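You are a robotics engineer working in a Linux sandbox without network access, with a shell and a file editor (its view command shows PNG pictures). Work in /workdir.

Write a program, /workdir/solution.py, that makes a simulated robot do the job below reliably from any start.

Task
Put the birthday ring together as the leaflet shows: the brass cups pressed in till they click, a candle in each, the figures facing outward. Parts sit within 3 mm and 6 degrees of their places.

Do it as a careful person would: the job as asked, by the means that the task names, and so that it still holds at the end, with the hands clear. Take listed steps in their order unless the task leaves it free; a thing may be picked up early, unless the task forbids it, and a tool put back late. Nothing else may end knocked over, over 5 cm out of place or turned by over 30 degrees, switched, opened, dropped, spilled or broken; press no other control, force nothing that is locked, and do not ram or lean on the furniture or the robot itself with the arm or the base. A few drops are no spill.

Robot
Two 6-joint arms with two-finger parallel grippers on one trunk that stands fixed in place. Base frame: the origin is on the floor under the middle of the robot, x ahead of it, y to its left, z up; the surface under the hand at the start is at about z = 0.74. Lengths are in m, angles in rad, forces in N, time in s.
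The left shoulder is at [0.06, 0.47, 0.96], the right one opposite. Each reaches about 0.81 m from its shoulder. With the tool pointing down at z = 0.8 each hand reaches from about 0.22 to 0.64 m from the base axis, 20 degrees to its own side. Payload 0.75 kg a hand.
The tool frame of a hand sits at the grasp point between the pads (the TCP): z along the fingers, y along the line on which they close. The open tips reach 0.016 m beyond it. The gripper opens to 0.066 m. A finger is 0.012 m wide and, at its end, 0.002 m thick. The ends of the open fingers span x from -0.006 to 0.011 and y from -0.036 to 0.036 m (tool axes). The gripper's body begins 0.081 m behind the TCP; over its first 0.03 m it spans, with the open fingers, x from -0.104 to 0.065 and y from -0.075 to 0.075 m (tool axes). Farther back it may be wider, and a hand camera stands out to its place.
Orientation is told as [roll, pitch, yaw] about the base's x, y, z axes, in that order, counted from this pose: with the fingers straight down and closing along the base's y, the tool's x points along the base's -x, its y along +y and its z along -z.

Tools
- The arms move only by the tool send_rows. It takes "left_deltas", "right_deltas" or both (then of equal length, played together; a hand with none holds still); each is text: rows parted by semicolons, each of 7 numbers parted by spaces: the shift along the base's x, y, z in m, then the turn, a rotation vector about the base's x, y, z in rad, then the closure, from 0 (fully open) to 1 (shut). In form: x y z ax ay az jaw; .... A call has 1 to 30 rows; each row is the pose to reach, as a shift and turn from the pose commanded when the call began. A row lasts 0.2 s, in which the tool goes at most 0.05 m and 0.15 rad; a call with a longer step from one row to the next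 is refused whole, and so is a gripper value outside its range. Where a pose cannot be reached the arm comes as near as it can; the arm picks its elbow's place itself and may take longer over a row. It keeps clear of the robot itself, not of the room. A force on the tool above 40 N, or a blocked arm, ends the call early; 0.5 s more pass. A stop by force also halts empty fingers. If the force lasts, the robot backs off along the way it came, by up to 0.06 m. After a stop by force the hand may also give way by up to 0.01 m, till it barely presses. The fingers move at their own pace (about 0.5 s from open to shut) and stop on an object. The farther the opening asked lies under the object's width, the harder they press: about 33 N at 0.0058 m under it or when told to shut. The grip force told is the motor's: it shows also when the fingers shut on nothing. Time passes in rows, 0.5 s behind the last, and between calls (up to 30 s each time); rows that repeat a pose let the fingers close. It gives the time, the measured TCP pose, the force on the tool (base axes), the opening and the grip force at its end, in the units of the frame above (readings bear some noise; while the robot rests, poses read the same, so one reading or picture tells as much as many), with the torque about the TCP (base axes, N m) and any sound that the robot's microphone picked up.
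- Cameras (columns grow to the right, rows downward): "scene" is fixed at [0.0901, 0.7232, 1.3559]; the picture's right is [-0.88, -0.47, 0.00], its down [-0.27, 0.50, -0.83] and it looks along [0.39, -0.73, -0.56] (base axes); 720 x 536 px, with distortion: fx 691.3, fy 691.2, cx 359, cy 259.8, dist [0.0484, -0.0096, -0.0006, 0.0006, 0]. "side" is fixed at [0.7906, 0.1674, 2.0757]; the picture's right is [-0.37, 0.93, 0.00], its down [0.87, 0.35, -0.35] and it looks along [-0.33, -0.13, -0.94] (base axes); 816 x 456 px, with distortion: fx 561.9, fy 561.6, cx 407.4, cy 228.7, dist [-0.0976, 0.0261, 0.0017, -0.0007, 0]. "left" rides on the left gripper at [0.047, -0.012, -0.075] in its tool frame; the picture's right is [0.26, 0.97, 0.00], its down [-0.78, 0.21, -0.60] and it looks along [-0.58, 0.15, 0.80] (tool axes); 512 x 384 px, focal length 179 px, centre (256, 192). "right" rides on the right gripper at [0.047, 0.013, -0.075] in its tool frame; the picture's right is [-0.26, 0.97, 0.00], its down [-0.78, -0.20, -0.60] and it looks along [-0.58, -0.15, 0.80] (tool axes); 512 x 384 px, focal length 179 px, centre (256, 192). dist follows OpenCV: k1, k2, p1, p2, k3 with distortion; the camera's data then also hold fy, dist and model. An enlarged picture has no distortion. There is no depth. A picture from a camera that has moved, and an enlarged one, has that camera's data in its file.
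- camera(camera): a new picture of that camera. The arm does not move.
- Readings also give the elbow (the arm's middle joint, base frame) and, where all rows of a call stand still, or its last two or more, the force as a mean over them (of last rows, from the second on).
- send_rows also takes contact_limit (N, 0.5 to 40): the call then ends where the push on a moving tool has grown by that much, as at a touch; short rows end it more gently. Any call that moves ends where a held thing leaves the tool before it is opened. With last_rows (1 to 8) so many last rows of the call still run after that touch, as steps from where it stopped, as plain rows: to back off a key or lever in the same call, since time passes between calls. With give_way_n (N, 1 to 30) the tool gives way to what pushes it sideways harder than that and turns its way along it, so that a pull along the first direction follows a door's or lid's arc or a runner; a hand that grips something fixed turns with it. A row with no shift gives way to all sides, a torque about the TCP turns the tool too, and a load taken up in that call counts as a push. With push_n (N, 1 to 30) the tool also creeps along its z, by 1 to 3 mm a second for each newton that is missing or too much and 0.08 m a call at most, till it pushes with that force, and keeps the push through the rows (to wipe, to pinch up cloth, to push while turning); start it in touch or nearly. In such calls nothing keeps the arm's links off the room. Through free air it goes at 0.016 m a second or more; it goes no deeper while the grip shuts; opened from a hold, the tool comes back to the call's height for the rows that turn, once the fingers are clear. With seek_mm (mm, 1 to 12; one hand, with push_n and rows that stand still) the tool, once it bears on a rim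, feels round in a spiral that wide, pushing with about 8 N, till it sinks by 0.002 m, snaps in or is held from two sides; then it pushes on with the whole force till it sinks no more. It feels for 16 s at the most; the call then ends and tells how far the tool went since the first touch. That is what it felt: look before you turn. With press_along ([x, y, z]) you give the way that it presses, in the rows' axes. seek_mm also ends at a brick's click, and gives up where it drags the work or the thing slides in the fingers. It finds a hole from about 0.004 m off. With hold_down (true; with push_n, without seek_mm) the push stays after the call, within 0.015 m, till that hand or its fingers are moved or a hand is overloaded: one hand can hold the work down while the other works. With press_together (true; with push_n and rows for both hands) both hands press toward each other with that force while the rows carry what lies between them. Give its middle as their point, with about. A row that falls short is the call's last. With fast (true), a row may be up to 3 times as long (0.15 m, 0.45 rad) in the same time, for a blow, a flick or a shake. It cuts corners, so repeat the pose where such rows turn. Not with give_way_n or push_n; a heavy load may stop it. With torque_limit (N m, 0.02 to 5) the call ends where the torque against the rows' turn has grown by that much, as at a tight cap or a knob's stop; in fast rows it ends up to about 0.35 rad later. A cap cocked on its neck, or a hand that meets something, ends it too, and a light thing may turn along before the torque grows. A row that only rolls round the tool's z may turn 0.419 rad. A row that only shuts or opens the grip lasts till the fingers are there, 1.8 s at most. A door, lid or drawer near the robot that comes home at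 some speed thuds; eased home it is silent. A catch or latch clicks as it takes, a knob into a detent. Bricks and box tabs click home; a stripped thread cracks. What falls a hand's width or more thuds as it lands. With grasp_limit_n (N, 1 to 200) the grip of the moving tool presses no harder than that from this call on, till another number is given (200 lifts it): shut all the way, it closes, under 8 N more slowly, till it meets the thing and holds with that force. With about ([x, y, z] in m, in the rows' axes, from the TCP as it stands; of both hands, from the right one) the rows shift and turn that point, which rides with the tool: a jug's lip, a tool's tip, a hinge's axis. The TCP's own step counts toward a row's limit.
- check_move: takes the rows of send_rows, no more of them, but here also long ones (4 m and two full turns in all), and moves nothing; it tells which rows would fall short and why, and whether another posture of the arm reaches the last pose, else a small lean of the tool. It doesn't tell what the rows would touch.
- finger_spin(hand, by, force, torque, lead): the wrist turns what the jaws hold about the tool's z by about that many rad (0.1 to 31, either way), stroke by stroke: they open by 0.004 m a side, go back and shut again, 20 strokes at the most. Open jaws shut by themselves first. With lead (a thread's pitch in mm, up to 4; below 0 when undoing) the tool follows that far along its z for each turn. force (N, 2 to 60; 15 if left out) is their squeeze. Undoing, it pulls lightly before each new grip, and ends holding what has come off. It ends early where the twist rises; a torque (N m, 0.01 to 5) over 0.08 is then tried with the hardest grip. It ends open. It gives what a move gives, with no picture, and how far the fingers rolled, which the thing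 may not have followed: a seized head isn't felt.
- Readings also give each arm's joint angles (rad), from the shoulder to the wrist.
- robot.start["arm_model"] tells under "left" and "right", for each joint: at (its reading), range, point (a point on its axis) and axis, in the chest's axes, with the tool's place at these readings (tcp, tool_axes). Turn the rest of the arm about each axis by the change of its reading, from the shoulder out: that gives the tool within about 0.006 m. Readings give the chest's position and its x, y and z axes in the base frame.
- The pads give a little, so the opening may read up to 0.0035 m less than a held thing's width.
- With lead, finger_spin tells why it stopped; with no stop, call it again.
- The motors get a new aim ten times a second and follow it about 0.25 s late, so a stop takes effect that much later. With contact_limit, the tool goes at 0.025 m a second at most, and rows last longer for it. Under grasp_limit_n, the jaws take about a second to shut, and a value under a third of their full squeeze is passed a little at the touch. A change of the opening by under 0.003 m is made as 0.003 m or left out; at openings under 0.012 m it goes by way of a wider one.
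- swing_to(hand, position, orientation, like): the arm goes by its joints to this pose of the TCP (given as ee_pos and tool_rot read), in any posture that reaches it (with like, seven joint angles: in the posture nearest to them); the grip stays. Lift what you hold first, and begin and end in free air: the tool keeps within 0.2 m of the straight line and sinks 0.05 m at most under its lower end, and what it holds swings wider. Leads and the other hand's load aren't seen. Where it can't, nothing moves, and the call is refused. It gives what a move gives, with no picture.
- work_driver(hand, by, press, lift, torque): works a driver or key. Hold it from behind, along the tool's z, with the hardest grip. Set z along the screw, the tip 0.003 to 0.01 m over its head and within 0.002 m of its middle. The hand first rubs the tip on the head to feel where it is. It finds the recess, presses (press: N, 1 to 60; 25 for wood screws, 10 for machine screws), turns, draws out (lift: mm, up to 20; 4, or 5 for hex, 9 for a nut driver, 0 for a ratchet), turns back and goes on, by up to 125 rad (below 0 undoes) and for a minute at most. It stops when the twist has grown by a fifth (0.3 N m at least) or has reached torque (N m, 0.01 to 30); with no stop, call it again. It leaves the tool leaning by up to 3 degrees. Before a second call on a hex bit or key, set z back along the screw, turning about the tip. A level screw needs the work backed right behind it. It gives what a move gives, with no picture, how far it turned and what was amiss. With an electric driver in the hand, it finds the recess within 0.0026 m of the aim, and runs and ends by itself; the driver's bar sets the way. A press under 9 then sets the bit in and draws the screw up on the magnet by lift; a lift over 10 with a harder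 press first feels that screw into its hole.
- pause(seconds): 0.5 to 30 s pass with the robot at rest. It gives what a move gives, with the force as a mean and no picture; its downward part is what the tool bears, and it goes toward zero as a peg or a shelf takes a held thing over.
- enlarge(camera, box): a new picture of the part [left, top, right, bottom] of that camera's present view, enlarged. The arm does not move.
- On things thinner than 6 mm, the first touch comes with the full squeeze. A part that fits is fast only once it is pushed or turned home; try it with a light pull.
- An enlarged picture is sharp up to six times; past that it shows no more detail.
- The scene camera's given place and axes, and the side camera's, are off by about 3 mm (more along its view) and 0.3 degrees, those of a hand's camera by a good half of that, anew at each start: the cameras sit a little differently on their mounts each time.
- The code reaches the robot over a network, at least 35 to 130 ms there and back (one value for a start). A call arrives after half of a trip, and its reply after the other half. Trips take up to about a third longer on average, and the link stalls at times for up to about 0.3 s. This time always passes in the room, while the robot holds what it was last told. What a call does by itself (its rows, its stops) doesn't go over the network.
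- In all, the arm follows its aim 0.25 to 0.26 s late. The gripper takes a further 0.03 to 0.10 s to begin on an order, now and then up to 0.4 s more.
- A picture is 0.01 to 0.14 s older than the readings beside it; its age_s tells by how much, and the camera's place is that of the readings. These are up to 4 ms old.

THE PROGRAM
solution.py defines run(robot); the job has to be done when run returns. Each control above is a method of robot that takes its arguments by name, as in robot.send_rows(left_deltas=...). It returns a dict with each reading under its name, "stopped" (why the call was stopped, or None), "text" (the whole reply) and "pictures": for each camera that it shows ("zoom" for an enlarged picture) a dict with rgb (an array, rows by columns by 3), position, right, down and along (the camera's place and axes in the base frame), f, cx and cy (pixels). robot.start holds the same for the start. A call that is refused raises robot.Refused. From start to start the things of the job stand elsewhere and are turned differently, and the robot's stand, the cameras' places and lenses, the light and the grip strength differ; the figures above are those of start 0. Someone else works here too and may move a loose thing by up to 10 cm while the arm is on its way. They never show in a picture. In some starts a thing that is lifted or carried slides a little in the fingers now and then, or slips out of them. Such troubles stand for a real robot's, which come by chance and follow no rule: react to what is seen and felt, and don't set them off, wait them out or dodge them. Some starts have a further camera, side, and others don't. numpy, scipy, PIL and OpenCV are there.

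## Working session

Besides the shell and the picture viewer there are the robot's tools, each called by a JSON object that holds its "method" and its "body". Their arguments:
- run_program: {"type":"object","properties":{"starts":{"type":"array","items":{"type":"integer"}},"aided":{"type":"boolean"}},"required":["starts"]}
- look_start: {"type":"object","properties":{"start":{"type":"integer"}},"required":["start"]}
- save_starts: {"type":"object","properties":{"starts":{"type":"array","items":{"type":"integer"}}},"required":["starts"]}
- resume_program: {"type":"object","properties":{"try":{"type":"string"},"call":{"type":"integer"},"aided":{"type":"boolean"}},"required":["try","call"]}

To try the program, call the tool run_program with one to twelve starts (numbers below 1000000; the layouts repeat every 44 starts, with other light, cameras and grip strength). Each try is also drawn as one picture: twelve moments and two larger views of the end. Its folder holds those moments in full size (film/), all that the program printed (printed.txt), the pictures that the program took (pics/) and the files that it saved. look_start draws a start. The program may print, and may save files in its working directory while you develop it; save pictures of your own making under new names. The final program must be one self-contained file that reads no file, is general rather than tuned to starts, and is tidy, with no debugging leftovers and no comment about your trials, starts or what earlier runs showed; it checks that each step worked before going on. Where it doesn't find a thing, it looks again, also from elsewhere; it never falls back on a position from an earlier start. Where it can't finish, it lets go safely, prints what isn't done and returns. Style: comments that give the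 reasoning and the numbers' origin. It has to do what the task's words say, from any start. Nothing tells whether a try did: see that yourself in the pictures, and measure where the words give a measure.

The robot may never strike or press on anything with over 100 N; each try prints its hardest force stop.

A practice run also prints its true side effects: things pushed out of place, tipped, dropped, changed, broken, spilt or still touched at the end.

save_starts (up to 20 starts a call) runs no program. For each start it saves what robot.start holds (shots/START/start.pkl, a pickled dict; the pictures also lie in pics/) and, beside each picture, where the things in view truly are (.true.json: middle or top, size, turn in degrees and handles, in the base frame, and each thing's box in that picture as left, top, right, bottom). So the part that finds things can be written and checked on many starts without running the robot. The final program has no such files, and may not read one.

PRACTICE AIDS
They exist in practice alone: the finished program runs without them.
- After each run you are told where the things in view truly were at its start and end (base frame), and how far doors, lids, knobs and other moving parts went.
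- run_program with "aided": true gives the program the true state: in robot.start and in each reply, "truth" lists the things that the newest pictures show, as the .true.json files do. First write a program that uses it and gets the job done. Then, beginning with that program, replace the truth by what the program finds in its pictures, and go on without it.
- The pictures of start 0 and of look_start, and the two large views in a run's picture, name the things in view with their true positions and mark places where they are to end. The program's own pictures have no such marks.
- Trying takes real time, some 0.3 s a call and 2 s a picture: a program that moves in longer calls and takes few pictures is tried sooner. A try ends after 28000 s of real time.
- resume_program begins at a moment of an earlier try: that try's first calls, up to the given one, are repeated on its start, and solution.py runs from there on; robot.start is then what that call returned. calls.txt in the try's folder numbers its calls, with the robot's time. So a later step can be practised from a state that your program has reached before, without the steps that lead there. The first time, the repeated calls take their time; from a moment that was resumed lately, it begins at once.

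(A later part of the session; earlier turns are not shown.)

```bash
cd /workdir; cat src/g_room.py src/h_world.py
```

```text
from f_table import *


# ---------------------------------------------------------------- room for the hands

MARGINS = np.array([1.5, 3, 5, 8, 12, 18]) * MM
DECK = (0.177, 0.835)              # front edge and top of the slab on which the arms stand
# The gripper's body as boxes in the right tool's frame (mm), measured in pictures of it: the
# fingers' rail, the camera, the second camera's case and the wrist.
BODY = [((-28, 28), (-75, 75), (-106, -81)), ((20, 65), (2, 24), (-88, -64)),
        ((-110, -25), (-22, 22), (-142, -95)), ((-30, 30), (-25, 25), (-200, -106))]


def spaced(low, high, step=8.0):
    return np.linspace(low, high, int(np.ceil((high - low) / step)) + 1)


def box_points(*spans):
    """Points on the faces of a box, closer together than a candle is thick."""
    points = np.stack(np.meshgrid(*(spaced(*span) for span in spans)), -1).reshape(-1, 3)
    return points[((points == points.min(0)) | (points == points.max(0))).any(1)]


BODY_POINTS = np.vstack([box_points(*box) for box in BODY]) * MM


def finger_points(width):
    points = []
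    for z in spaced(FINGER[0, 0], FINGER[-1, 0], 5.5):
        x0, x1, y0, y1 = (np.interp(z, FINGER[:, 0], column) for column in FINGER.T[1:])
        points.append(box_points((x0, x1), (y0, y1), (z, z)) * MM + [0, width / 2, 0])
    return np.vstack(points + [p * [1, -1, 1] for p in points])


def hand_points(arm, width):
    return np.vstack([finger_points(width), BODY_POINTS * [1, arm.side, 1]])


def part_points(kind):
    return np.vstack([corners(kind)[::2], CORES[kind]])


class Room:
    """Heights of all that stands on the table, one map for each margin by which it is grown.

    Everything counts as solid down to the table, so a pose that is clear can be reached from above.
    """

    ORIGIN, SHAPE, PIXEL = np.array([0.0, -0.75]), (640, 1000), 1.5 * MM

    def __init__(self, cylinders, base=None):
        self.maps = np.zeros((len(MARGINS), *self.SHAPE), np.float32)
        cylinders = cylinders[np.argsort(cylinders[:, 3])]
        centres = np.rint((cylinders[:, :2] - self.ORIGIN) / self.PIXEL * 8).astype(int).tolist()
        for heights, margin in zip(self.maps, MARGINS):
            for (row, column), (_, _, radius, top) in zip(centres, cylinders):
                cv2.circle(heights, (column, row), int((radius + margin) / self.PIXEL * 8),
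                           top + margin, -1, shift=3)
        if base is not None:
            np.maximum(self.maps, base.maps, out=self.maps)

    def clearance(self, points):
        """The widest margin that a set of points keeps, for each of several sets; 0 if none."""
        cells = np.rint((points[..., :2] - self.ORIGIN) / self.PIXEL).astype(int)
        rows, cols = np.moveaxis(np.clip(cells, 0, np.array(self.SHAPE) - 1), -1, 0)
        clear = [(points[..., 2] > heights[rows, cols]).all(-1) for heights in self.maps]
        return np.r_[0, MARGINS][np.sum(clear, 0)]


def fixed_room(table):
    """The room that the racks, other people's things, the leaflet and the robot's deck leave."""
    cylinders = [table.columns]
    if table.leaflet is not None:
        u, v = np.meshgrid(spaced(-LEAFLET_SIZE[0] / 2, LEAFLET_SIZE[0] / 2, 4 * MM),
                           spaced(0, LEAFLET_SIZE[1], 8 * MM))
        face = apply(table.leaflet, np.c_[u.ravel(), v.ravel(), np.zeros(u.size)])
        cylinders.append(np.insert(face, 2, 3 * MM, axis=1))
    room = Room(np.vstack(cylinders))
    for heights, margin in zip(room.maps, MARGINS):
        rows = int((DECK[0] + margin) / Room.PIXEL) + 1
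        heights[:rows] = np.maximum(heights[:rows], DECK[1] + margin)
    return room


# ---------------------------------------------------------------- grips

PINCH = np.array([2.5, 0.0, 8.0]) * MM     # where the pads press, in the tool frame


class Grip:
    """A way to hold a part: the tool's pose in the part's frame, with the width that it pinches."""

    def __init__(self, point, yaw, lean, width, cost=0.0, back=0.0):
        R = rot_z(yaw) @ rot_y(lean * DEG) @ DOWN
        self.T = pose(R, np.asarray(point) * MM - R @ PINCH - R[:, 2] * back * MM)
        self.width, self.lean = width * MM, lean
        self.opening = self.width + 14 * MM
        # A leaning hand hides more of the work, and its errors grow.
        self.cost = cost + (lean / 20) ** 2


def grips_of(kind):
    """Grips lean only about the line on which the fingers close, so the pads stay flat on the part."""
    leans = (0, 8, -8, 16, -16, 24, -24, 32, -32, 40, -40)
    if kind in QUARTERS:
        return [Grip((82 * np.sin(at * DEG), 82 * np.cos(at * DEG) - 82, 11.5), yaw - at * DEG, lean, 44,
                     (at / 25) ** 2)
                for at in (0, 14, -14, 28, -28) for yaw in (0, np.pi) for lean in leans + (48, -48)]
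    # The steep grips take a part that lies on its side, and set it on its foot.
    steep = (45, -45, 54, -54)
    if kind == "cup":
        return ([Grip((0, 0, 24), 0, lean, 25) for lean in leans]
                + [Grip((0, 0, 23), 0, lean, 25) for lean in steep + (90, -90, 135, -135)])
    if kind == "candle":
        return ([Grip((0, 0, 55), 0, lean, 12) for lean in leans]
                + [Grip((0, 0, 50), 0, lean, 12, back=6) for lean in steep + (90, -90)])
    yaws = (0, np.pi) if kind == "five" else (0,)
    height, widest, across = {"five": (48, 36, 25), "flower": (42, 35.6, 39), "heart": (36, 37.5, 42)}[kind]
    return ([Grip((0, 0, height), yaw, lean, 12) for yaw in yaws for lean in leans]
            + [Grip((0, 0, widest), yaw + np.pi / 2, lean, across, 3, back=5)
               for yaw in yaws for lean in steep + (90, -90, 0, 20, -20, 35, -35)])


GRIPS = {kind: grips_of(kind) for kind in COUNTS}


def twins(kind, T):
    """The poses in which a part looks as it does at T."""
    if kind in QUARTERS or kind == "five":
        return T[None]
    # Round parts are counted from a level y axis, along which fingers can close on a lying one.
    first = np.arctan2(-T[2, 1], -T[2, 0]) if kind not in FIGURES and abs(T[2, 2]) < 0.9 else 0.0
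    angles = first + np.arange(0, 360, 180 if kind in FIGURES else 15) * DEG
    return np.array([T @ pose(rot_z(angle)) for angle in angles])


def grip_costs(arm, kind, T, room):
    """For each grip of a part at T, what it costs this arm (inf: impossible) and the part's pose."""
    poses = twins(kind, T)
    costs, chosen = np.full(len(GRIPS[kind]), np.inf), [T] * len(GRIPS[kind])
    shapes = {}
    for i, grip in enumerate(GRIPS[kind]):
        tools = poses @ grip.T
        raised = tools + pose(None, UP * 0.05) - np.eye(4)
        index = np.flatnonzero((np.abs(tools[:, 2, 1]) < 0.1) & (tools[:, 2, 2] < -np.cos(56 * DEG)))
        index = index[arm.reaches(tools[index], 0.03) & arm.reaches(raised[index], -0.06)]
        if len(index) == 0:
            continue
        if grip.opening not in shapes:
            shapes[grip.opening] = hand_points(arm, grip.opening)
        points = apply(tools[index], shapes[grip.opening])
        clearance = room.clearance(points) * (points[:, -len(BODY_POINTS):, 2].min(1) > TABLE + 6 * MM)
        q = arm.joints(tools[index])
        # Clearance counts most; then a well bent elbow, and joints far from their ends.
        cost = ((9 * MM / np.maximum(clearance, 1e-6)) ** 2 + (np.maximum(1.15 - q[:, 2], 0) / 0.2) ** 2
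                + (np.maximum(EASY_ELBOW - q[:, 2], 0) / 0.05) ** 2
                + 0.5 * q[:, 3] ** 2 + 0.3 * (q[:, 5] / 2) ** 2)
        if clearance.max() > 0:
            costs[i], chosen[i] = cost.min(), poses[index[cost.argmin()]]
    return costs, chosen
from g_room import *


# ---------------------------------------------------------------- what the robot knows

# Where the right hand looks in a survey (the left one mirrors it): the point on the table, and the
# tool's yaw, lean and direction of lean in degrees. The postures differ in every joint, which the
# calibration needs, and they show each part of the table from several sides.
SURVEY = [(0.27, -0.22, 0, 0, 0), (0.45, -0.30, -90, 0, 0), (0.47, -0.20, 20, 10, 30),
          (0.66, -0.32, 0, 25, 0), (0.48, -0.14, 90, 10, 0), (0.50, 0.14, 150, 35, 60),
          (0.30, 0.10, 30, 25, 80), (0.42, 0.02, -60, 20, 70), (0.74, -0.05, 10, 50, 20)]
PARK = (0.29, -0.45, 1.08)         # in front of the arm's own shoulder, over everything
# How far the calibrated camera may still lie from its true pose.
CAMERA_SPREAD = spread([1.5 * MM, 1.5 * MM, 2 * MM], 0.3 * DEG)


# The share of a part's outline that has to fit. Parts that are there score 0.7 to 1 in a close
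# picture, and a bare spot or a part that lies some millimetres off scores under 0.5.
FITS = 0.55


class Missing(Trouble):
    """A part is not where it was thought to be."""

    def __init__(self, thing, text="is not where it was"):
        super().__init__(f"the {thing} {text}")
        self.thing = thing


class Stuck(Trouble):
    """There is no way on with what is known of the table."""


class Thing:
    """One of the ring's parts. In a quarter's hole, it goes along with that quarter, its base."""

    def __init__(self, kind, T):
        self.kind, self.local, self.base = kind, T, None
        self.seated = self.clicked = False

    def __str__(self):
        return self.kind + " quarter" * (self.kind in QUARTERS)

    @property
    def T(self):
        return self.local if self.base is None else self.base.T @ self.local

    @T.setter
    def T(self, T):
        self.local = T if self.base is None else inverse(self.base.T) @ T

    def put(self, T, base=None):
        self.base, self.T = base, T

    def body(self, shift=3 * MM, yaw=5 * DEG):
        if self.base is None:
            return resting_body(self.kind, self.T, shift, yaw)
        return Body(self.kind, self.T, spread(shift, [3 * DEG, 3 * DEG, yaw]), DEPTH[self.kind] + 0.5 * MM)


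def outline_of(kind, T):
    return apply(T, corners(kind))


def narrowing(reach):
    """Search distances in pixels for a fit that may start this far off."""
    return [r for r in (reach, reach / 2, reach / 4) if r > 4] + [4, 3]


class World:
    """The arms and what they have seen, with moves that keep clear of all of it."""

    def __init__(self, robot):
        self.arms = [Arm(robot, name) for name in ("right", "left")]
        self.things, self.working = [], None
        self.table = self.fixed = None
        self.tours = 0

    def of_kind(self, *kinds):
        return [thing for thing in self.things if thing.kind in kinds]

    @property
    def ring(self):
        return [quarter for quarter in self.of_kind(*QUARTERS) if quarter.seated]

    def known(self, *without):
        return [(thing.kind, thing.T) for thing in self.things if thing not in without]

    def room(self, *without):
        return Room(np.vstack([columns(*part) for part in self.known(*without)]), self.fixed)

    def parking(self, arm):
        return pose(DOWN, np.array(PARK) * [1, arm.side, 1])

    def tour(self):
        """Pictures of the whole table from 0.29 m above it; each tour turns the cameras anew."""
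        self.use(None)
        spin = rot_z((0, 45, -45)[self.tours % 3] * DEG)
        self.tours += 1
        views = []
        for arm in self.arms:
            arm.jaw = 0.0
            for x, y, yaw, lean, toward in SURVEY:
                R = tool_axes(yaw * DEG * arm.side, lean * DEG, toward * DEG * arm.side)
                place = np.array([x, y * arm.side, TABLE]) + R[:, 2] * 0.29 / R[2, 2] - R[:, 0] * 0.025
                arm.follow(evenly(arm.q, np.clip(arm.joints(pose(R @ spin, place)), LOWEST, HIGHEST)))
                views.append(arm.wide_view())
            arm.follow(evenly(arm.q, arm.joints(self.parking(arm))))
        return views

    def begin(self):
        """Calibrate the arms on the quarters, and find everything."""
        for arm in self.arms:
            arm.swing(arm.joints(self.parking(arm)))
        for _ in range(3):
            views = self.tour()
            if calibrate(self.arms, views):
                return self.survey(views)
        raise Trouble("the four quarters were not all found")

    def survey(self, views=()):
        """Find the ring and all loose parts afresh, and map what else stands on the table."""
        views = list(views) or self.tour()
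        for looks_left in (1, 0):
            self.things = [thing for thing in self.things if thing.seated]
            for quarter in self.ring:
                self.spot(quarter, views)
            for kind in QUARTERS + FIGURES + ("cup", "candle"):
                wanted = COUNTS[kind] - len(self.of_kind(kind))
                found = find(views, kind, AREA, self.known(), bool(self.ring))[:wanted] if wanted else []
                self.things += [Thing(kind, body.T) for body in found if body.score > 0.3]
            if len(self.things) == sum(COUNTS.values()) or not looks_left:
                break
            views += self.tour()
        self.table = Table(views, self.known())
        self.fixed = fixed_room(self.table)

    def spot(self, thing, views, area=AREA):
        """Note where some views show a part, if they show it."""
        found = find(views, thing.kind, area, self.known(thing), on_ring=True)
        if not found or found[0].score < FITS:
            return False
        thing.put(found[0].T)
        return True

    def viewpoints(self, point, aside, distance):
        """Clear poses from which a camera sees a point at this distance, by an angle aside from
        the fingers' direction: the arm, the pose and the direction of sight for each."""
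        room, found = self.room(), []
        for arm in self.arms:
            hand, away = hand_points(arm, OPEN), point - arm.shoulder
            sight = unit(np.array([-np.sin(aside), -arm.eye[1, 3] / 0.1, np.cos(aside)]))
            for yaw in np.arange(0, 360, 30) * DEG:
                for lean in np.array([0, 20, 40]) * DEG:
                    R = tool_axes(yaw, lean, np.arctan2(away[1], away[0]))
                    T = pose(R, point - R @ (sight * distance + arm.eye[:3, 3]))
                    points = apply(T, hand)
                    if (arm.reaches(T, 0.05) and points[:, 2].min() > TABLE + 0.03
                            and room.clearance(points) >= MARGINS[-1]):
                        found.append((arm, T, R @ sight))
        return found

    def go_and_look(self, arm, T):
        self.use(arm)
        arm.jaw = 0.0
        self.travel(arm, T)

    def look_round(self, centre):
        """Up to six pictures of a spot on the table, each from as different a side as can be."""
        options, sights = self.viewpoints(np.r_[centre[:2], TABLE], 14 * DEG, 0.27), [-UP]
        for _ in range(min(len(options), 6)):
            arm, T, sight = max(options, key=lambda option: norm(option[2] - sights).min()
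                                + 0.15 * (option[0] is self.working))
            sights.append(sight)
            self.go_and_look(arm, T)
            yield arm.wide_view()

    def find_again(self, thing):
        """Search for a part round where it was last, and then everywhere. If it is one of the
        joined quarters, the others will have moved with it."""
        lost = self.ring if thing in self.ring else [thing]
        thing.seated = thing in self.ring
        centre, views = np.mean([part.T[:2, 3] for part in lost], 0), []
        area = (np.maximum(centre - 0.2, AREA[0]), np.minimum(centre + 0.2, AREA[1]))
        for view in self.look_round(centre):
            views.append(view)
            if len(views) % 3 == 0 and all([self.spot(part, views, area) for part in lost]):
                return
        self.survey()

    def read_five(self, five):
        """Tell the five's front from its back, which only a picture of its face can."""
        middle = apply(five.T, [0, 0, 40 * MM])
        options = self.viewpoints(middle, 40 * DEG, 0.19) + self.viewpoints(middle, 20 * DEG, 0.17)
        options.sort(key=lambda option: -abs(option[2] @ five.T[:3, 1]) - 0.1 * (option[0] is self.working))
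        lead = 0
        for arm, T, _ in options[:12:3]:
            self.go_and_look(arm, T)
            view = arm.close_view(outline_of("five", five.T))
            ways = [resting_body("five", five.T @ pose(rot_z(angle)), 3 * MM, 5 * DEG) for angle in (0, np.pi)]
            for body in ways:
                fit([view], [body], None, self.known(five), narrowing(5 * MM * view.f / 0.18))
            if max(body.score for body in ways) > FITS:
                lead += ways[0].matched - ways[1].matched
            if abs(lead) > 0.12 * ways[0].count:
                five.T = five.T @ pose(rot_z(np.pi * (lead < 0)))
                return
        raise Missing(five, "cannot be read")

    def use(self, arm):
        """Only one arm is over the table at a time."""
        if self.working not in (None, arm):
            self.travel(self.working, self.parking(self.working))
        self.working = arm

    def route(self, arm, goal, held, grip):
        """Up, across and down to a pose, as low as leaves room: what slips out should not fall far."""
        room, start = self.room(held), arm.T
        points = hand_points(arm, max(arm.width, OPEN * (1 - arm.jaw)))
        if held is not None:
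            points = np.vstack([points, apply(grip, part_points(held.kind))])
        for rise in (0, 0.01, 0.02, 0.035, 0.05, 0.07, 0.09, 0.12, 0.16, 0.22):
            level = min(start[2, 3], goal[2, 3]) + rise
            up, down = ([arm.joints(T)] + arm.upward(T, level - T[2, 3]) * int(level > T[2, 3])
                        for T in (start, goal))
            across = evenly(up[-1], down[-1])
            checked = np.linspace(up[-1], down[-1], 3 * len(across) + 1)
            swept = apply(np.array([arm.tool(q) for q in checked]), points)
            if swept[..., 2].min() > TABLE + 10 * MM and room.clearance(swept).min() >= 12 * MM:
                break
        return up[1:] + across + down[-2::-1]

    def travel(self, arm, goal, held=None, grip=None):
        for _ in range(4):
            if arm.follow(self.route(arm, goal, held, grip)):
                return
            # Only with the elbow stretched can its friction alone have stopped the move.
            if arm.q[2] > EASY_ELBOW or "force" not in arm.stop:
                break
        raise Stuck(f"the {arm.name} arm was stopped on its way: {arm.stop}")

    def measure(self, view, things, slack=4 * MM, held=None):
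        """Fit things to a picture and note where they are. The poses returned are those at which
        the arm, going by its own calibration, will meet them; its errors so drop out."""
        arm = view.arm
        others = self.known(*things, held and held[0]) + ([(held[0].kind, arm.T @ held[1])] if held else [])
        for shift in (slack, 2.5 * slack):
            bodies = [thing.body(shift) for thing in things]
            fit([view], bodies, CAMERA_SPREAD, others, narrowing(shift * view.f / view.depth(things[0].T[:3, 3])))
            own = arm.tool(view.q) @ inverse(view.tool)
            view.place()
            worst = min(bodies, key=lambda body: body.score)
            if worst.score > FITS + 0.15 * (shift == slack):
                break
        if worst.score < FITS:
            raise Missing(things[bodies.index(worst)])
        if things[0] in self.ring:
            # Joined quarters move together.
            shift = bodies[0].T[:3, 3] - things[0].T[:3, 3]
            for quarter in self.ring:
                quarter.T = shifted(quarter.T, shift)
        for thing, body in zip(things, bodies):
            thing.T = body.T
        return [own @ body.T for body in bodies]
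```

```bash
cd /workdir; cat src/i_plan.py src/j_errand.py
```

```text
from h_world import *


# ---------------------------------------------------------------- planning

# What the leaflet shows in each quarter's two holes: first the one near its knob.
LEAFLET = {"blue": ("cup", "flower"), "green": ("cup", "cup"), "yellow": ("five", "cup"),
           "red": ("cup", "heart")}
MOVE_COST = 6.0                    # of one more pick and place, on the scale of the grips' costs


def quarter_places(ring):
    return [ring @ pose(rot_z(i * np.pi / 2)) @ pose(None, (0, RING_RADIUS, 0)) for i in range(4)]


def seat_in(hole, kind):
    """The pose of a cup or figure in a quarter's hole; a figure's front faces outward."""
    return pose(rot_z(np.pi + (22.5 if hole else -22.5) * DEG), HOLES[hole] - UP * DEPTH[kind])


def gap_between(a, b):
    """The least distance between two sets of upright cylinders, or between each of several a and b."""
    gaps = norm(a[..., :, None, :2] - b[:, :2]) - a[..., :, None, 2] - b[:, 2]
    return gaps.min((-1, -2), initial=1.0)


class Stand:
    """A pose at which a part rests, with what each grip costs each arm there."""

    def __init__(self, world, kind, T, room, extra=0.0):
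        self.kind, self.T = kind, T
        costs, self.poses = zip(*(grip_costs(arm, kind, T, room) for arm in world.arms))
        self.costs = np.array(costs) + np.array([grip.cost for grip in GRIPS[kind]]) / 2 + extra

    def to(self, other):
        return (self.costs + other.costs).min()


class Move:
    """The best single pick and place between two stands."""

    def __init__(self, world, start, end, final):
        i, j = np.unravel_index((start.costs + end.costs).argmin(), start.costs.shape)
        self.arm, self.grip, self.final = world.arms[i], GRIPS[start.kind][j], final
        self.start, self.end = start.poses[i][j], end.poses[i][j]


def spare_places(world, thing, keep_out):
    """Poses on bare table, well apart from all else, at which a part can be put down for a while."""
    kind = thing.kind
    rests = resting_poses(kind)
    rests = rests[:1] if thing.T[2, 2] > 0.9 else [T for T in rests if T[2, 2] > -0.9]
    others = np.vstack([columns(*part) for part in world.known(thing)] + [keep_out])
    cells = world.table.cells[::5, ::5].reshape(-1, 2)
    reach = np.array([norm(cells - arm.shoulder[:2]) for arm in world.arms])
    keep = (reach.min(0) < 0.6) & (world.table.room_at(cells) > 25 * MM) & (cells[:, 0] > DECK[0] + 0.05)
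    cells, reach = cells[keep], reach[:, keep]
    places = []
    for rest in rests:
        is_round = kind in ("cup", "candle") and rest[2, 2] > 0.9
        if kind == "candle" and is_round:
            continue               # a candle is too slender to be left standing on the table
        for yaw in [0] if is_round else np.arange(0, 360, 45) * DEG:
            T = pose(rot_z(yaw)) @ rest
            shape = columns(kind, T)[::3 if kind in QUARTERS or T[2, 2] < 0.9 else 1]
            shapes = shape + np.pad(cells, ((0, 0), (0, 2)))[:, None]
            gap = np.minimum(gap_between(shapes, others),
                             (world.table.room_at(shapes[..., :2]) - shape[:, 2]).min(1))
            # Room to work in counts most, then being near the part and in reach of both arms.
            cost = ((0.025 / np.maximum(gap, 1e-6)) ** 2 + 2 * norm(cells - thing.T[:2, 3])
                    + 10 * np.maximum(reach - 0.54, 0).sum(0))
            cost[gap < 12 * MM] = np.inf
            for _ in range(10 if is_round else 3):
                if np.isfinite(cost.min(initial=np.inf)):
                    best = cells[cost.argmin()]
                    places.append(shifted(T, np.r_[best, 0]))
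                    cost[norm(cells - best) < 0.07] = np.inf
    return places


def plan_move(world, thing, goal, keep_out, aside=False):
    """The first move on the cheapest way to the goal, or None. If aside, it is to a spare place."""
    room = world.room(thing)
    start, end = (Stand(world, thing.kind, T, room) for T in (thing.T, goal))
    direct = np.inf if aside else start.to(end)
    if direct < 2 * MOVE_COST:
        return Move(world, start, end, True)
    stands = [Stand(world, thing.kind, T, room) for T in spare_places(world, thing, keep_out)]
    # A part set aside has only to be out of the way, so a goal that is blocked now does not count.
    left = np.array([min(stand.to(end), 50 if aside else np.inf) for stand in stands])
    between = np.array([[a.to(b) for b in stands] for a in stands]) + MOVE_COST
    for _ in range(2 if stands else 0):
        left = np.minimum(left, (between + left).min(1))
    total = np.array([start.to(stand) for stand in stands]) + MOVE_COST + left
    if total.min(initial=np.inf) < direct:
        return Move(world, start, stands[total.argmin()], False)
    return Move(world, start, end, True) if np.isfinite(direct) else None


def in_the_way(world, ring):
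    """The loose parts that lie where the ring, or a quarter that comes before them, is to go."""
    places = [columns(kind, T)[::2] for kind, T in zip(QUARTERS, quarter_places(ring))]
    blocking = []
    for thing in world.things:
        shape = columns(thing.kind, thing.T)
        if thing.kind in QUARTERS:
            gaps = [gap_between(shape[::2], place) for place in places[:QUARTERS.index(thing.kind)]]
        else:
            gaps = norm(shape[:, :2] - ring[:2, 3]) - shape[:, 2] - 104 * MM
        if not thing.seated and min(gaps, default=1.0) < 12 * MM:
            blocking.append(thing)
    return blocking


def plan_ring(world):
    """Where to build the ring: on bare table, in easy reach, with few parts to clear away first."""
    cells = world.table.cells[::4, ::4].reshape(-1, 2)
    cells = cells[(world.table.room_at(cells) > 0.118) & (cells[:, 0] > DECK[0] + 0.13)]
    # Cups, candles and figures are set best with the hand upright, which it is to 0.55 m out.
    far = np.array([norm(cells - arm.shoulder[:2]) + RING_RADIUS for arm in world.arms])
    candles = np.mean([thing.T[:3, 3] for thing in world.of_kind("candle")], 0)
    nearer = np.argmin([norm(candles - arm.shoulder) for arm in world.arms])
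    effort = (np.maximum(far[nearer] - 0.55, 0) / 0.03) ** 2 + (np.maximum(far[1 - nearer] - 0.62, 0) / 0.04) ** 2
    rough = []
    for i in np.argsort(effort)[:120]:
        for yaw in np.arange(0, 360, 30) * DEG:
            ring = flat(*cells[i], yaw)
            rough.append((effort[i] + MOVE_COST * len(in_the_way(world, ring)), ring))
    rough.sort(key=lambda item: item[0])
    chosen = []
    for cost, ring in rough:
        if len(chosen) < 24 and all(norm(difference(ring, other) * [30, 30, 0, 0, 0, 2]) > 1 for _, other in chosen):
            chosen.append((cost, ring))
    starts = {thing: Stand(world, thing.kind, thing.T, world.room(thing))
              for thing in world.of_kind(*QUARTERS, *FIGURES)}

    def exact(cost, ring):
        places = dict(zip(QUARTERS, quarter_places(ring)))
        for thing, start in starts.items():
            goal = places.get(thing.kind)
            for kind, held in LEAFLET.items():
                if thing.kind in held:
                    goal = places[kind] @ seat_in(held.index(thing.kind), thing.kind)
            end = Stand(world, thing.kind, goal, world.fixed)
            cost += min(start.to(end), min(start.costs.min(), 20) + end.costs.min() + 1.5 * MOVE_COST)
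        return cost

    return min(chosen, key=lambda item: exact(*item))[1] if chosen else None
from i_plan import *


# ---------------------------------------------------------------- picking and placing

TIPS = np.array([(x, 0, 16) for x in (-1, 7.3)]) * MM    # the ends of the fingers' last edge


def lowest_tip(tool):
    return TIPS[apply(tool, TIPS)[:, 2].argmin()]


class Errand:
    """One pick and place. While the part is gripped, held is its pose in the tool frame."""

    def __init__(self, world, thing, move):
        self.world, self.thing, self.kind, self.move = world, thing, thing.kind, move
        self.arm, self.grip = move.arm, move.grip
        self.held = self.origin = None

    def over(self, tool, T):
        """A tool pose raised till the fingertips are 15 mm over the part at T."""
        top = outline_of(self.kind, T)[:, 2].max()
        return shifted(tool, UP * (top + 15 * MM - apply(tool, TIPS)[:, 2].min()))

    def holds(self):
        # The pads give, so the opening reads up to 3.5 mm under the part's width.
        return self.held is not None and -4.5 * MM < self.arm.width - self.grip.width < 3 * MM

    def check(self, moved=True):
        """Make sure that a move ran to its end with the part still in the fingers."""
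        if self.held is not None:
            self.thing.put(self.arm.T @ self.held)
            if not self.holds():
                raise Missing(self.thing, "slipped out of the fingers")
        if not moved:
            raise Trouble(f"the {self.arm.name} arm was stopped: {self.arm.stop}")

    def approach(self):
        """Look at the part from close above; False if the move has to be planned again."""
        arm, thing, planned = self.arm, self.thing, self.move.start
        self.world.use(arm)
        thing.T, arm.jaw = planned, 1 - self.grip.opening / OPEN
        self.world.travel(arm, self.over(planned @ self.grip.T, planned))
        self.origin, = self.world.measure(arm.close_view(outline_of(self.kind, planned)), [thing], 5 * MM)
        off = difference(thing.T, planned)
        return norm(off[:2]) < 4 * MM and norm(off[3:]) < 8 * DEG

    def pick(self):
        arm, thing, tool = self.arm, self.thing, self.origin @ self.grip.T
        self.check(arm.glide(tool, 0.008))
        for _ in range(2):
            # Sideways the fingers centre the part; along their width and length they do not.
            if norm(((arm.T[:3, 3] - tool[:3, 3]) @ tool[:3, :3]) * [1, 0.7, 1]) > 2.2 * MM:
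                step = arm.joints(tool) - arm.q
                self.check(arm.nudge(step * (np.abs(step) > [0.001, 0.001, 0.002, 0.01, 0.008, 0.02])))
        if norm(arm.T[:3, 3] - tool[:3, 3]) > 5 * MM:
            raise Missing(thing, "cannot be reached by the fingers")
        pinch = apply(inverse(arm.T) @ tool, PINCH)
        arm.set_jaw(0)
        self.held = shifted(inverse(self.grip.T), (pinch - PINCH) * [1, 0, 1])
        self.check()
        self.check(arm.lift(0.03))
        self.see_held(arm.close_view(outline_of(self.kind, thing.T)))

    def see_held(self, view):
        """Fit the held part; between the pads it can slide and swivel, but hardly move across them."""
        tool, bodies = view.tool, []
        for slack in (2 * MM, 7 * MM):
            prior = spread([slack, 0.4 * MM, slack / 2], [0.7 * DEG, slack / 0.04, 0.7 * DEG], tool[:3, :3])
            # That holds at the pinch, and is carried over to the part's origin.
            lever = np.eye(6)
            lever[:3, 3:] = cross(np.eye(3), apply(tool, PINCH) - (tool @ self.held)[:3, 3]).T
            bodies.append(Body(self.kind, tool @ self.held, lever.T @ prior @ lever))
            fit([view], bodies[-1:], None, (), narrowing(1.5 * slack * view.f / 0.1))
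            if bodies[-1].score > 0.8:
                break
        body = max(bodies, key=lambda body: body.score)
        if body.score < FITS:
            raise Trouble(f"the {self.thing} cannot be made out in the fingers")
        self.held = inverse(tool) @ body.T

    def carry(self, T):
        try:
            self.world.travel(self.arm, T @ inverse(self.held), self.thing, self.held)
        finally:
            self.check()

    def bring_to(self, T):
        """The tool's pose that puts the held part at T; a round part keeps its turn."""
        if self.kind in ("cup", "candle") and T[2, 2] > 0.9:
            now = (self.arm.T @ self.held)[:3, :3]
            T = pose(aligning(now[:, 2], UP) @ now, T[:3, 3])
        return T @ inverse(self.held)

    def height_over(self, T):
        return (self.arm.T @ self.held)[2, 3] - T[2, 3]

    def let_go(self, base=None):
        """Open the fingers and rise clear of the part."""
        arm = self.arm
        arm.relax()
        self.thing.put(arm.T @ self.held, base)
        self.held = None
        arm.set_jaw(self.grip.opening)
        self.check(arm.lift(self.over(arm.T, self.thing.T)[2, 3] - arm.T[2, 3]))

    def put_down(self, T):
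        arm, thing = self.arm, self.thing
        self.carry(shifted(T, UP * 15 * MM))
        self.see_held(arm.close_view(outline_of(self.kind, thing.T)))
        self.check(arm.glide(shifted(T, UP * 3 * MM) @ inverse(self.held), 0.004))
        self.check(arm.sink(self.height_over(T) + 4 * MM))
        if self.height_over(T) > 5 * MM:
            raise Trouble(f"something lies under the {thing}")
        self.let_go()
        thing.T = shifted(T, (thing.T[:3, 3] - T[:3, 3]) * [1, 1, 0])
        self.world.measure(arm.close_view(outline_of(self.kind, thing.T)), [thing])

    def insert(self, locate, point, span=0.0):
        """Lower the part into its seat, which locate looks for, with the given point of it first."""
        arm, depth = self.arm, DEPTH[self.kind]
        for _ in range(5):
            seat = locate()
            self.check(arm.dip(self.bring_to(shifted(seat, UP * (depth - 1 * MM))), apply(self.held, point), span))
            self.check(arm.sink(self.height_over(seat) + 4 * MM))
            if self.height_over(seat) < 4 * MM:
                return
            self.check(arm.lift(max(depth + 12 * MM - self.height_over(seat), 5 * MM)))
        raise Trouble(f"the {self.thing} does not go in")

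    def plug(self, quarter, seat):
        """Set a cup, candle or figure into a quarter, in whose frame seat is its pose."""
        arm, thing, depth = self.arm, self.thing, DEPTH[self.kind]

        def locate():
            hole = apply(quarter.T @ seat, UP * depth)
            view = arm.close_view(np.vstack([outline_of(self.kind, thing.T), hole]), 25 * MM)
            self.see_held(view)
            T, = self.world.measure(view, [quarter], held=(thing, self.held))
            return T @ seat

        self.carry(shifted(self.move.end, UP * (depth + 12 * MM)))
        self.insert(locate, np.zeros(3))
        self.let_go(quarter)

    def see_joint(self, neighbour, joint):
        """Where a quarter's end is, seen from a pose nearby in which the hand does not hide it."""
        arm, tool = self.arm, shifted(self.move.end, UP * 0.033) @ inverse(self.held)
        rim = outline_of(neighbour.kind, neighbour.T)
        rim = rim[(norm(rim - apply(neighbour.T, joint)) < 0.055) & (rim[:, 2] > TABLE + 10 * MM)]
        whole = HandView(arm, arm.picture((0, 0, 512, 384)))
        cover = whole.hidden | whole.draw(SOLIDS[self.kind], arm.T @ self.held)
        room = self.world.room(self.thing)
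        load = np.vstack([hand_points(arm, arm.width), apply(self.held, part_points(self.kind))])

        def worth(T):
            pixels = whole.project(apply(arm.T @ inverse(T), rim))
            shown = np.mean(whole.inside(pixels, 10) & ~whole.lookup(cover, pixels))
            return min(shown, 0.85) - norm(T[:3, 3] - tool[:3, 3]) / 0.2

        steps = np.arange(-4, 5) * 0.02
        poses = sorted((shifted(tool, (x, y, z)) for x in steps for y in steps for z in (0, 0.04)), key=worth)
        best = next((T for T in poses[::-1] if arm.reaches(T) and room.clearance(apply(T, load)) >= 8 * MM), tool)
        self.carry(best @ self.held)
        return self.world.measure(arm.close_view(rim), [neighbour], held=(self.thing, self.held))[0]

    def join(self, before, after=None):
        """Lower a quarter's knob into the socket before it; the last one also takes the first knob."""
        arm, thing = self.arm, self.thing

        def locate():
            seat = self.see_joint(before, SOCKET) @ NEXT_QUARTER
            if after is not None:
                # The three lie with some play, so the misfit is shared between both joints.
                knob, socket = apply(seat, KNOB), apply(self.see_joint(after, KNOB), KNOB)
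                R = aligning(unit(apply(seat, SOCKET) - knob), unit(socket - knob)) @ seat[:3, :3]
                seat = pose(R, (knob + socket - R @ (KNOB + SOCKET)) / 2)
            self.carry(shifted(seat, UP * 0.033))
            self.see_held(arm.close_view(outline_of(self.kind, thing.T)))
            return seat

        self.carry(shifted(self.move.end, UP * 0.033))
        self.insert(locate, *((KNOB, 0.02) if after is None else ((KNOB + SOCKET) / 2, 0.06)))
        self.let_go()
        thing.T = before.T @ NEXT_QUARTER

    def give_up(self):
        """After trouble: put back what is still held, and get the hand clear."""
        arm = self.arm
        if self.holds():
            self.carry(shifted(self.origin, UP * 0.03))
            self.check(arm.dip(shifted(self.origin, UP * 15 * MM) @ inverse(self.held), self.held[:3, 3]))
            self.check(arm.sink(self.height_over(self.origin) + 4 * MM))
            self.let_go()
            self.thing.T = self.origin
        else:
            self.held = None
            arm.set_jaw(max(self.grip.opening, arm.width))
            arm.lift(0.04)

    def abandon(self):
        """Set down what is held wherever the hand is."""
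        if self.holds():
            self.arm.sink(outline_of(self.kind, self.arm.T @ self.held)[:, 2].min() - TABLE + 4 * MM)
        self.held = None
        self.give_up()
```

```bash
cd /workdir; cat src/k_job.py; cat tools/dev.py; cat tools/sub.py tools/ctx.sh
```

```text
from j_errand import *


# ---------------------------------------------------------------- the job

PATIENCE = 30                      # for one place: each move counts one, and three if it fails


class Place:
    """A place in the ring: the part that goes there, and its seat in the frame of the quarter that
    holds it. A place can be filled only after the one that it needs."""

    def __init__(self, kind, quarter=None, seat=None, needs=None):
        self.kind, self.quarter, self.seat, self.needs = kind, quarter, seat, needs or quarter
        self.thing, self.effort = None, 0

    def __str__(self):
        if self.kind in QUARTERS:
            return f"the {self.kind} quarter"
        return f"a {self.kind} in the {self.quarter.kind} quarter"

    @property
    def filled(self):
        return self.thing is not None and self.thing.seated

    @property
    def done(self):
        return self.filled and (self.kind != "cup" or self.thing.clicked)

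    def misfit(self, T, under):
        """How far a part at T is shifted and turned from its seat, with the quarter at under."""
        foot = pose(None, KNOB * (self.kind in QUARTERS))
        off = difference(T @ foot, under @ self.seat @ foot)
        yaw = {"cup": 0, "candle": 0, "flower": wrap(2 * off[5]) / 2, "heart": wrap(2 * off[5]) / 2}
        return norm(off[:3]), max(lean_of(T), abs(yaw.get(self.kind, off[5])))


def leaflet_places():
    """All places, in the order of the leaflet's steps."""
    quarters = [Place("blue")]
    for kind in QUARTERS[1:]:
        quarters.append(Place(kind, quarters[-1], NEXT_QUARTER))
    holes = [Place(kind, quarter, seat_in(hole, kind)) for quarter in quarters
             for hole, kind in enumerate(LEAFLET[quarter.kind])]
    cups = [hole for hole in holes if hole.kind == "cup"]
    candles = [Place("candle", cup.quarter, shifted(cup.seat, UP * (CUP_HEIGHT - DEPTH["candle"])), cup)
               for cup in cups]
    return quarters + cups + candles + [hole for kind in FIGURES for hole in holes if hole.kind == kind]


class Job:
    """Does whichever of the leaflet's steps comes first among those that are not done."""

    def __init__(self, robot):
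        self.world, self.places = World(robot), leaflet_places()
        self.site = self.errand = None
        self.force = 20.0          # what the last cup took

    def undone(self):
        return [place for place in self.places if not place.done]

    @property
    def ring(self):
        """The pose of the ring's centre: where its first quarter lies, or else as planned."""
        blue = self.places[0]
        return blue.thing.T @ pose(None, (0, -RING_RADIUS, 0)) if blue.filled else self.site

    def goal(self, place):
        if place.quarter is None:
            return quarter_places(self.ring)[0]
        return (place.quarter.thing.T if place.quarter.filled else self.goal(place.quarter)) @ place.seat

    def keep_out(self):
        return np.array([[*self.ring[:2, 3], 0.115, TABLE]])

    def set_aside(self, thing):
        goal = next(self.goal(place) for place in self.places if place.kind == thing.kind and not place.filled)
        move = plan_move(self.world, thing, goal, self.keep_out(), aside=True)
        if move is None:
            return False
        errand = self.errand = Errand(self.world, thing, move)
        if errand.approach():
            errand.pick()
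            errand.put_down(move.end)
        return True

    def unblock(self, thing, goal):
        """Move the loose part away that keeps the hands from a thing or from its goal."""
        world = self.world
        others = [other for other in world.things if not other.seated and other is not thing and other.kind != "candle"]
        for T in (thing.T, goal):
            others.sort(key=lambda other: norm(other.T[:2, 3] - T[:2, 3]))
            if np.isinf(Stand(world, thing.kind, T, world.room(thing)).costs.min()):
                for count in range(1, 4):
                    if np.isfinite(Stand(world, thing.kind, T, world.room(thing, *others[:count])).costs.min()):
                        if any(self.set_aside(other) for other in others[:count][::-1]):
                            return
        raise Stuck(f"no hand can bring the {thing} to its place")

    def step(self, place):
        """One pick and place toward filling a place."""
        world = self.world
        if place.filled:
            return self.press(place)
        if place.kind in QUARTERS and any(self.set_aside(thing) for thing in in_the_way(world, self.ring)):
            return
        goal = self.goal(place)
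        loose = sorted((thing for thing in world.of_kind(place.kind) if not thing.seated),
                       key=lambda thing: norm(thing.T[:2, 3] - goal[:2, 3]))
        if not loose:
            raise Stuck(f"no {place.kind} is to be seen")
        if place.kind == "five":
            world.read_five(loose[0])
        for thing in loose:
            move = plan_move(world, thing, goal, self.keep_out())
            if move is not None:
                break
        else:
            return self.unblock(loose[0], goal)
        errand = self.errand = Errand(world, thing, move)
        if not errand.approach():
            return
        # A part that has dropped into its seat is left there.
        if norm(thing.T[:3, 3] - goal[:3, 3]) < 6 * MM and self.accept(place, thing, errand.arm):
            return
        errand.pick()
        errand.arm.clicked = False
        if not move.final or place.quarter is None:
            errand.put_down(move.end)
        elif place.kind in QUARTERS:
            errand.join(place.quarter.thing, self.places[0].thing if place.kind == QUARTERS[-1] else None)
        else:
            errand.plug(place.quarter.thing, place.seat)
        thing.clicked = errand.arm.clicked
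        if move.final and not self.accept(place, thing, errand.arm):
            raise Trouble(f"the {thing} does not sit right")

    def sits(self, place, thing, view):
        """Whether a picture shows a part in its seat. The joints and holes have half a millimetre
        of play, so a part that is not in lies far off; 4.5 mm covers the picture's error in depth."""
        under, T = self.world.measure(view, [place.quarter.thing, thing], 3 * MM)
        shift, angle = place.misfit(T, under)
        return shift < (3 if place.kind in QUARTERS else 4.5) * MM and (angle < 4.5 * DEG or place.kind == "cup")

    def accept(self, place, thing, arm):
        """Count a place as filled if a close picture shows the part in it."""
        if place.quarter is not None:
            if not self.sits(place, thing, arm.close_view(outline_of(thing.kind, thing.T), 0.025)):
                return False
            if place.kind not in QUARTERS:
                thing.put(self.goal(place), place.quarter.thing)
        place.thing, thing.seated = thing, True
        return True

    def press(self, place):
        """Press a cup home by its rim with both fingertips, harder each time till it clicks."""
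        world, cup = self.world, place.thing
        stand = Stand(world, "cup", cup.T, world.room(cup))
        stand.costs += [(grip.lean / 8) ** 2 for grip in GRIPS["cup"]]      # a leaning wrist gives way
        if np.isinf(stand.costs.min()):
            return self.unblock(cup, cup.T)
        move = Move(world, stand, stand, True)
        arm, tool = move.arm, move.start @ move.grip.T
        tip = lowest_tip(tool)
        world.use(arm)
        arm.jaw = 1 - 18 * MM / OPEN

        def on_rim(T, height):
            return shifted(tool, apply(T, UP * (CUP_HEIGHT + height)) - apply(tool, tip))

        for force in np.arange(self.force, 46, 6):
            world.travel(arm, on_rim(cup.T, 0.018))
            T, = world.measure(arm.close_view(outline_of("cup", cup.T), 0.03), [cup.base])
            arm.clicked = False
            if arm.dip(on_rim(T @ place.seat, 2 * MM), tip):
                arm.press(tip, force)
            arm.lift(0.018)
            if arm.clicked:
                cup.clicked, self.force = True, force
                return
        place.effort += PATIENCE // 3
        raise Trouble("a cup does not click home")

    def look_over(self):
        """See that nothing has come loose; each part has to show in its seat from one side at least.
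        Cups that have clicked are fast."""
        doubtful = [place for place in self.places[1:] if place.filled and place.kind != "cup"]
        for view in self.world.look_round(self.ring[:2, 3]) if doubtful else ():
            for place in list(doubtful):
                with contextlib.suppress(Missing):
                    if self.sits(place, place.thing, view):
                        doubtful.remove(place)
            if not doubtful:
                return
        if doubtful:
            raise Missing(doubtful[0].thing, "is not to be seen in its place")

    def review(self):
        """After a search: which of the quarters still lie joined, and on a site that will do."""
        ring = self.world.ring
        if len(ring) == 1 and norm(difference(self.ring, self.site) * [1, 1, 0, 0, 0, 0.1]) > 12 * MM:
            ring[0].seated = False
        for place in self.places[1:4]:
            if place.filled:
                shift, angle = place.misfit(place.thing.T, place.quarter.thing.T)
                place.thing.seated = place.quarter.filled and shift < 6 * MM and angle < 6 * DEG

    def recover(self, trouble):
        """Get the hand clear, and look for what is not where it was thought to be."""
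        troubles = [trouble]
        for _ in range(3):
            try:
                if self.errand:
                    self.errand.give_up()
                self.errand = None
                for thing in {trouble.thing for trouble in troubles if isinstance(trouble, Missing)}:
                    if thing in self.world.things:
                        self.world.find_again(thing)
                if any(isinstance(trouble, Stuck) for trouble in troubles):
                    self.world.survey()
                return self.review()
            except Trouble as again:
                troubles.append(again)
        raise troubles[-1]

    def attempt(self, action, *arguments):
        """Whether an action went through; if not, all is made ready for another go."""
        self.errand = None
        try:
            action(*arguments)
            return True
        except Trouble as trouble:
            print(f"Looking again, since {trouble}.")
            self.recover(trouble)
            return False

    def next_place(self):
        return next((place for place in self.undone() if place.effort < PATIENCE
                     and (place.needs is None or place.needs.filled)), None)

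    def prepare(self):
        self.world.begin()
        for _ in range(2):
            self.site = plan_ring(self.world)
            if self.site is not None:
                return
            self.world.survey()
        raise Trouble("there is no room for the ring")

    def build(self):
        for _ in range(3):
            while place := self.next_place():
                place.effort += 1 if self.attempt(self.step, place) else 3
            if self.attempt(self.look_over):
                return
        raise Trouble("the ring does not pass the last look")

    def withdraw(self):
        if self.errand and self.errand.held is not None:
            self.errand.abandon()
        with contextlib.suppress(Trouble):
            self.world.use(None)


def run(robot):
    job = Job(robot)
    try:
        job.prepare()
        job.build()
    except (Trouble, robot.Refused) as trouble:
        print(f"Giving up, since {trouble}.")
    job.withdraw()
    for place in job.undone():
        print(f"Not done: {place}{', which has not clicked' * place.filled}.")
# dev harness: logs and overlays round the real modules
import sys,pickle,os,time,traceback; sys.path[:0]=['/workdir/src','/workdir/tools']
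import k_job, j_errand, h_world, i_plan, d_arm, c_vision
from k_job import *
from dbg import overlay
np.set_printoptions(precision=1,suppress=True,linewidth=200)
F=open('log.txt','a'); ROBOT=[None]; N=[0]; JOB=[None]
def log(*a): print(*a,file=F,flush=True)
def mm(v): return np.array(v)*1000
class Spy:
    USUAL=('time','left_','right_','chest','stops so far','right joints allow','left joints allow')
    def __init__(s,r): s.r=r; s.n=0; s.t=0
    def __getattr__(s,k):
        f=getattr(s.r,k)
        if not callable(f) or k=='Refused': return f
        def g(**kw):
            r=f(**kw); s.n+=1; s.t=r.get('time',s.t)
            if k not in('camera','enlarge'):
                for l in r['text'].split('\n'):
                    if not l.startswith(s.USUAL): log('    >>',s.n,k,l[:200])
            return r
        return g
def shot(view,items,tag=''):
    N[0]+=1; cv2.imwrite(f'o{N[0]:03d}{tag}.jpg',overlay(view,items)[...,::-1]); return N[0]
def save(job,name):
    w=job.world; r=w.arms[0].robot; fx=w.fixed; w.fixed=None; rs=[a.reply for a in w.arms]; e=job.errand; job.errand=None
    for a in w.arms: a.robot=None; a.reply=None
    pickle.dump(job,open(name,'wb')); w.fixed=fx; job.errand=e
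    for a,x in zip(w.arms,rs): a.robot=r; a.reply=x
def restore(robot,path):
    job=pickle.load(open(path,'rb')); w=job.world; w.fixed=fixed_room(w.table)
    for a in w.arms: a.robot=robot; a.read(robot.start)
    return job
def wrap_(cls,name,before=None,after=None):
    f=getattr(cls,name)
    def g(self,*a,**k):
        c=before(self,*a,**k) if before else None
        r=f(self,*a,**k)
        if after: after(self,r,c,*a,**k)
        return r
    setattr(cls,name,g)
def fit_(views,bodies,*a,**k):
    T0=[b.T.copy() for b in bodies]; v=views[0]
    rec=pickle.dumps(dict(raw=cv2.imencode('.jpg',v.raw,[1,96])[1],hidden=cv2.imencode('.png',v.hidden)[1],T=v.T,f=v.f,centre=v.centre,white=v.arm.white,bodies=bodies,args=a,tool=v.tool,arm=v.arm.name))
    H=c_vision.fit(views,bodies,*a,**k)
    n=shot(views[0],bodies,bodies[-1].kind); open(f'v{n:03d}.pkl','wb').write(rec)
    log('   fit',f'o{n}',*[f'{b.kind} {b.score:.2f}/{b.count} {mm(difference(b.T,T))}' for b,T in zip(bodies,T0)]); return H
h_world.fit=j_errand.fit=k_job.fit=fit_
def things(w): return '; '.join(f"{t.kind} {t.T[0,3]:.3f},{t.T[1,3]:.3f}"+(f" y{yaw_of(t.T)/DEG:.0f}" if t.kind not in('cup','candle') else '')+(' LYING' if t.T[2,2]<.9 else '') for t in w.things if not t.seated)
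_find=h_world.find
def find_(views,kind,*a,**k):
    r=_find(views,kind,*a,**k); log('   find',kind,len(views),*[f"[{b.colour_score*100:.0f} {b.score*100:.0f} {b.T[0,3]:.3f},{b.T[1,3]:.3f}{' L'*int(b.T[2,2]<.9)}]" for b in r[:COUNTS[kind]+1]]); return r
h_world.find=find_
def step0(job,place):
    n=ROBOT[0].n; save(job,f'j{n}.pkl'); log(f'STEP call {n} t {ROBOT[0].t:.0f}',place,'ring',mm(job.ring[:2,3]),round(yaw_of(job.ring)/DEG))
wrap_(Job,'step',step0)
wrap_(World,'survey',None,lambda w,*a:log('SURVEY',things(w)))
wrap_(World,'find_again',lambda w,t:log('FIND AGAIN',t,'call',ROBOT[0].n))
wrap_(Errand,'approach',lambda e:log('  pick',e.kind,e.arm.name,'lean',e.grip.lean,'w',mm(e.grip.width),'final',e.move.final,mm(e.move.start[:2,3]),'->',mm(e.move.end[:2,3]),'elbow %.2f %.2f'%tuple(e.arm.joints(T@e.grip.T)[2] for T in (e.move.start,e.move.end)),'LYING'*int(e.move.start[2,2]<.9)),lambda e,r,c:r or log('  replan'))
wrap_(Errand,'pick',None,lambda e,r,c:log('  picked w',mm(e.arm.width).round(1),'held off',mm(difference(e.held,inverse(e.grip.T)))))
def dip1(a,r,c,T,p,span=0): d=difference(a.T@pose(None,p),T@pose(None,p)); log('   dip',ROBOT[0].n-c,'calls',mm(d),'F',a.reply[a.name+'_ft_force'])
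wrap_(Arm,'dip',lambda *a:ROBOT[0].n,dip1)
wrap_(Arm,'sink',lambda a,d:(ROBOT[0].n,a.T),lambda a,r,c,d:log('   sink',ROBOT[0].n-c[0],'calls, to seat',round((d-.004)*1000,1),'went',mm(difference(a.T,c[1])),'F',a.reply[a.name+'_ft_force']))
wrap_(Arm,'press',lambda a,p,f:a.T@pose(None,p),lambda a,r,c,p,f:log('   press',f,'clicked',a.clicked,mm(difference(a.T@pose(None,p),c))))
wrap_(Errand,'give_up',lambda e:log('GIVE UP holds',e.holds(),'w',mm(e.arm.width)))
wrap_(Place,'misfit',None,lambda p,r,c,*a:log('  misfit',p,'%.1f mm %.1f deg'%(r[0]*1000,r[1]/DEG)))
wrap_(Job,'look_over',lambda j:(save(j,f'j{ROBOT[0].n}.pkl'),log('LOOK OVER call',ROBOT[0].n)))
import builtins
def print_(*a): log('PRINT',*a); None
k_job.print=print_
def main(robot,resume=None,call=0):
    robot=ROBOT[0]=Spy(robot); robot.n=call; t0=time.process_time()
    job=JOB[0]=restore(robot,resume) if resume else Job(robot)
    try:
        if not resume: job.prepare()
        job.build()
    except Trouble as t: print_('GIVING UP '+str(t))
    except Exception: log(traceback.format_exc()); print('CRASH')
    job.withdraw()
    save(job,'end.pkl'); log('END',robot.n,'t',robot.t,'cpu',round(time.process_time()-t0),[str(p) for p in job.undone()]); print('undone',len(job.undone()))
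def sub(path, old, new):
    s=open(path).read()
    assert s.count(old)==1, (path, s.count(old), old[:70])
    open(path,'w').write(s.replace(old,new))
def between(path, start, end, new):
    s=open(path).read()
    assert s.count(start)==1, (path, s.count(start), start[:70])
    a=s.index(start); b=s.index(end,a+1) if end else len(s)
    open(path,'w').write(s[:a]+new+s[b:])
#!/bin/bash
# ctx.sh RUN PATTERN BEFORE AFTER [NTH]
f=/workdir/runs/$1/log.txt; n=$(grep -n -- "$2" $f | sed -n "${5:-1}p" | cut -d: -f1); a=$((n-$3)); [ $a -lt 1 ] && a=1; echo "--- $1"; sed -n "$a,$((n+$4))p" $f | cut -c1-165
```

```bash
cd /workdir; ls runs | tail -12; for s in 0 1 2 4; do echo == $s; grep -E 'PRINT|>>.*(stopped|thud)|END' runs/026_start$s/log.txt | cut -c1-170 | uniq -c | head -30; done
```

```text
022_start0
023_start0
024_start0
025_start0
026_start0
026_start1
026_start2
026_start3
026_start4
026_start5
027_start1
028_start1
== 0
      1     >> 78 send_rows stopped in row 2 (left hand): the force on the tool passed its limit at 50 N (the readings are from after the stop); the commanded pose is now the mea
      1 PRINT Looking again, since the left arm was stopped: stopped in row 2 (left hand): the force on the tool passed its limit at 50 N (the readings are from after the stop); 
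      1     >> 102 send_rows stopped in row 2 (left hand): the force on the tool passed its limit at 41 N (the readings are from after the stop); the commanded pose is now the me
      1 PRINT Looking again, since the left arm was stopped: stopped in row 2 (left hand): the force on the tool passed its limit at 41 N (the readings are from after the stop); 
      1     >> 127 send_rows stopped in row 1 (left hand): the force on the tool passed its limit at 40 N (the readings are from after the stop); the commanded pose is now the me
      1 PRINT Looking again, since no hand can bring the cup to its place.
      2 PRINT Looking again, since the candle cannot be reached by the fingers.
      1 PRINT Looking again, since the candle does not go in.
      1 PRINT Looking again, since the candle cannot be reached by the fingers.
      1 END 781 t 1282.4 cpu 84 []
== 1
      1 END 513 t 776.9 cpu 44 []
== 2
      1 PRINT Looking again, since the cup is not where it was.
      4 PRINT Looking again, since the candle does not go in.
      1 END 822 t 1174.7 cpu 53 []
== 4
      6 PRINT Looking again, since the blue quarter is not where it was.
      1 PRINT Looking again, since the yellow quarter cannot be made out in the fingers.
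      1 PRINT Looking again, since the cup does not go in.
      1 PRINT Looking again, since the candle is not where it was.
      1 END 1017 t 1513.2 cpu 71 []
```

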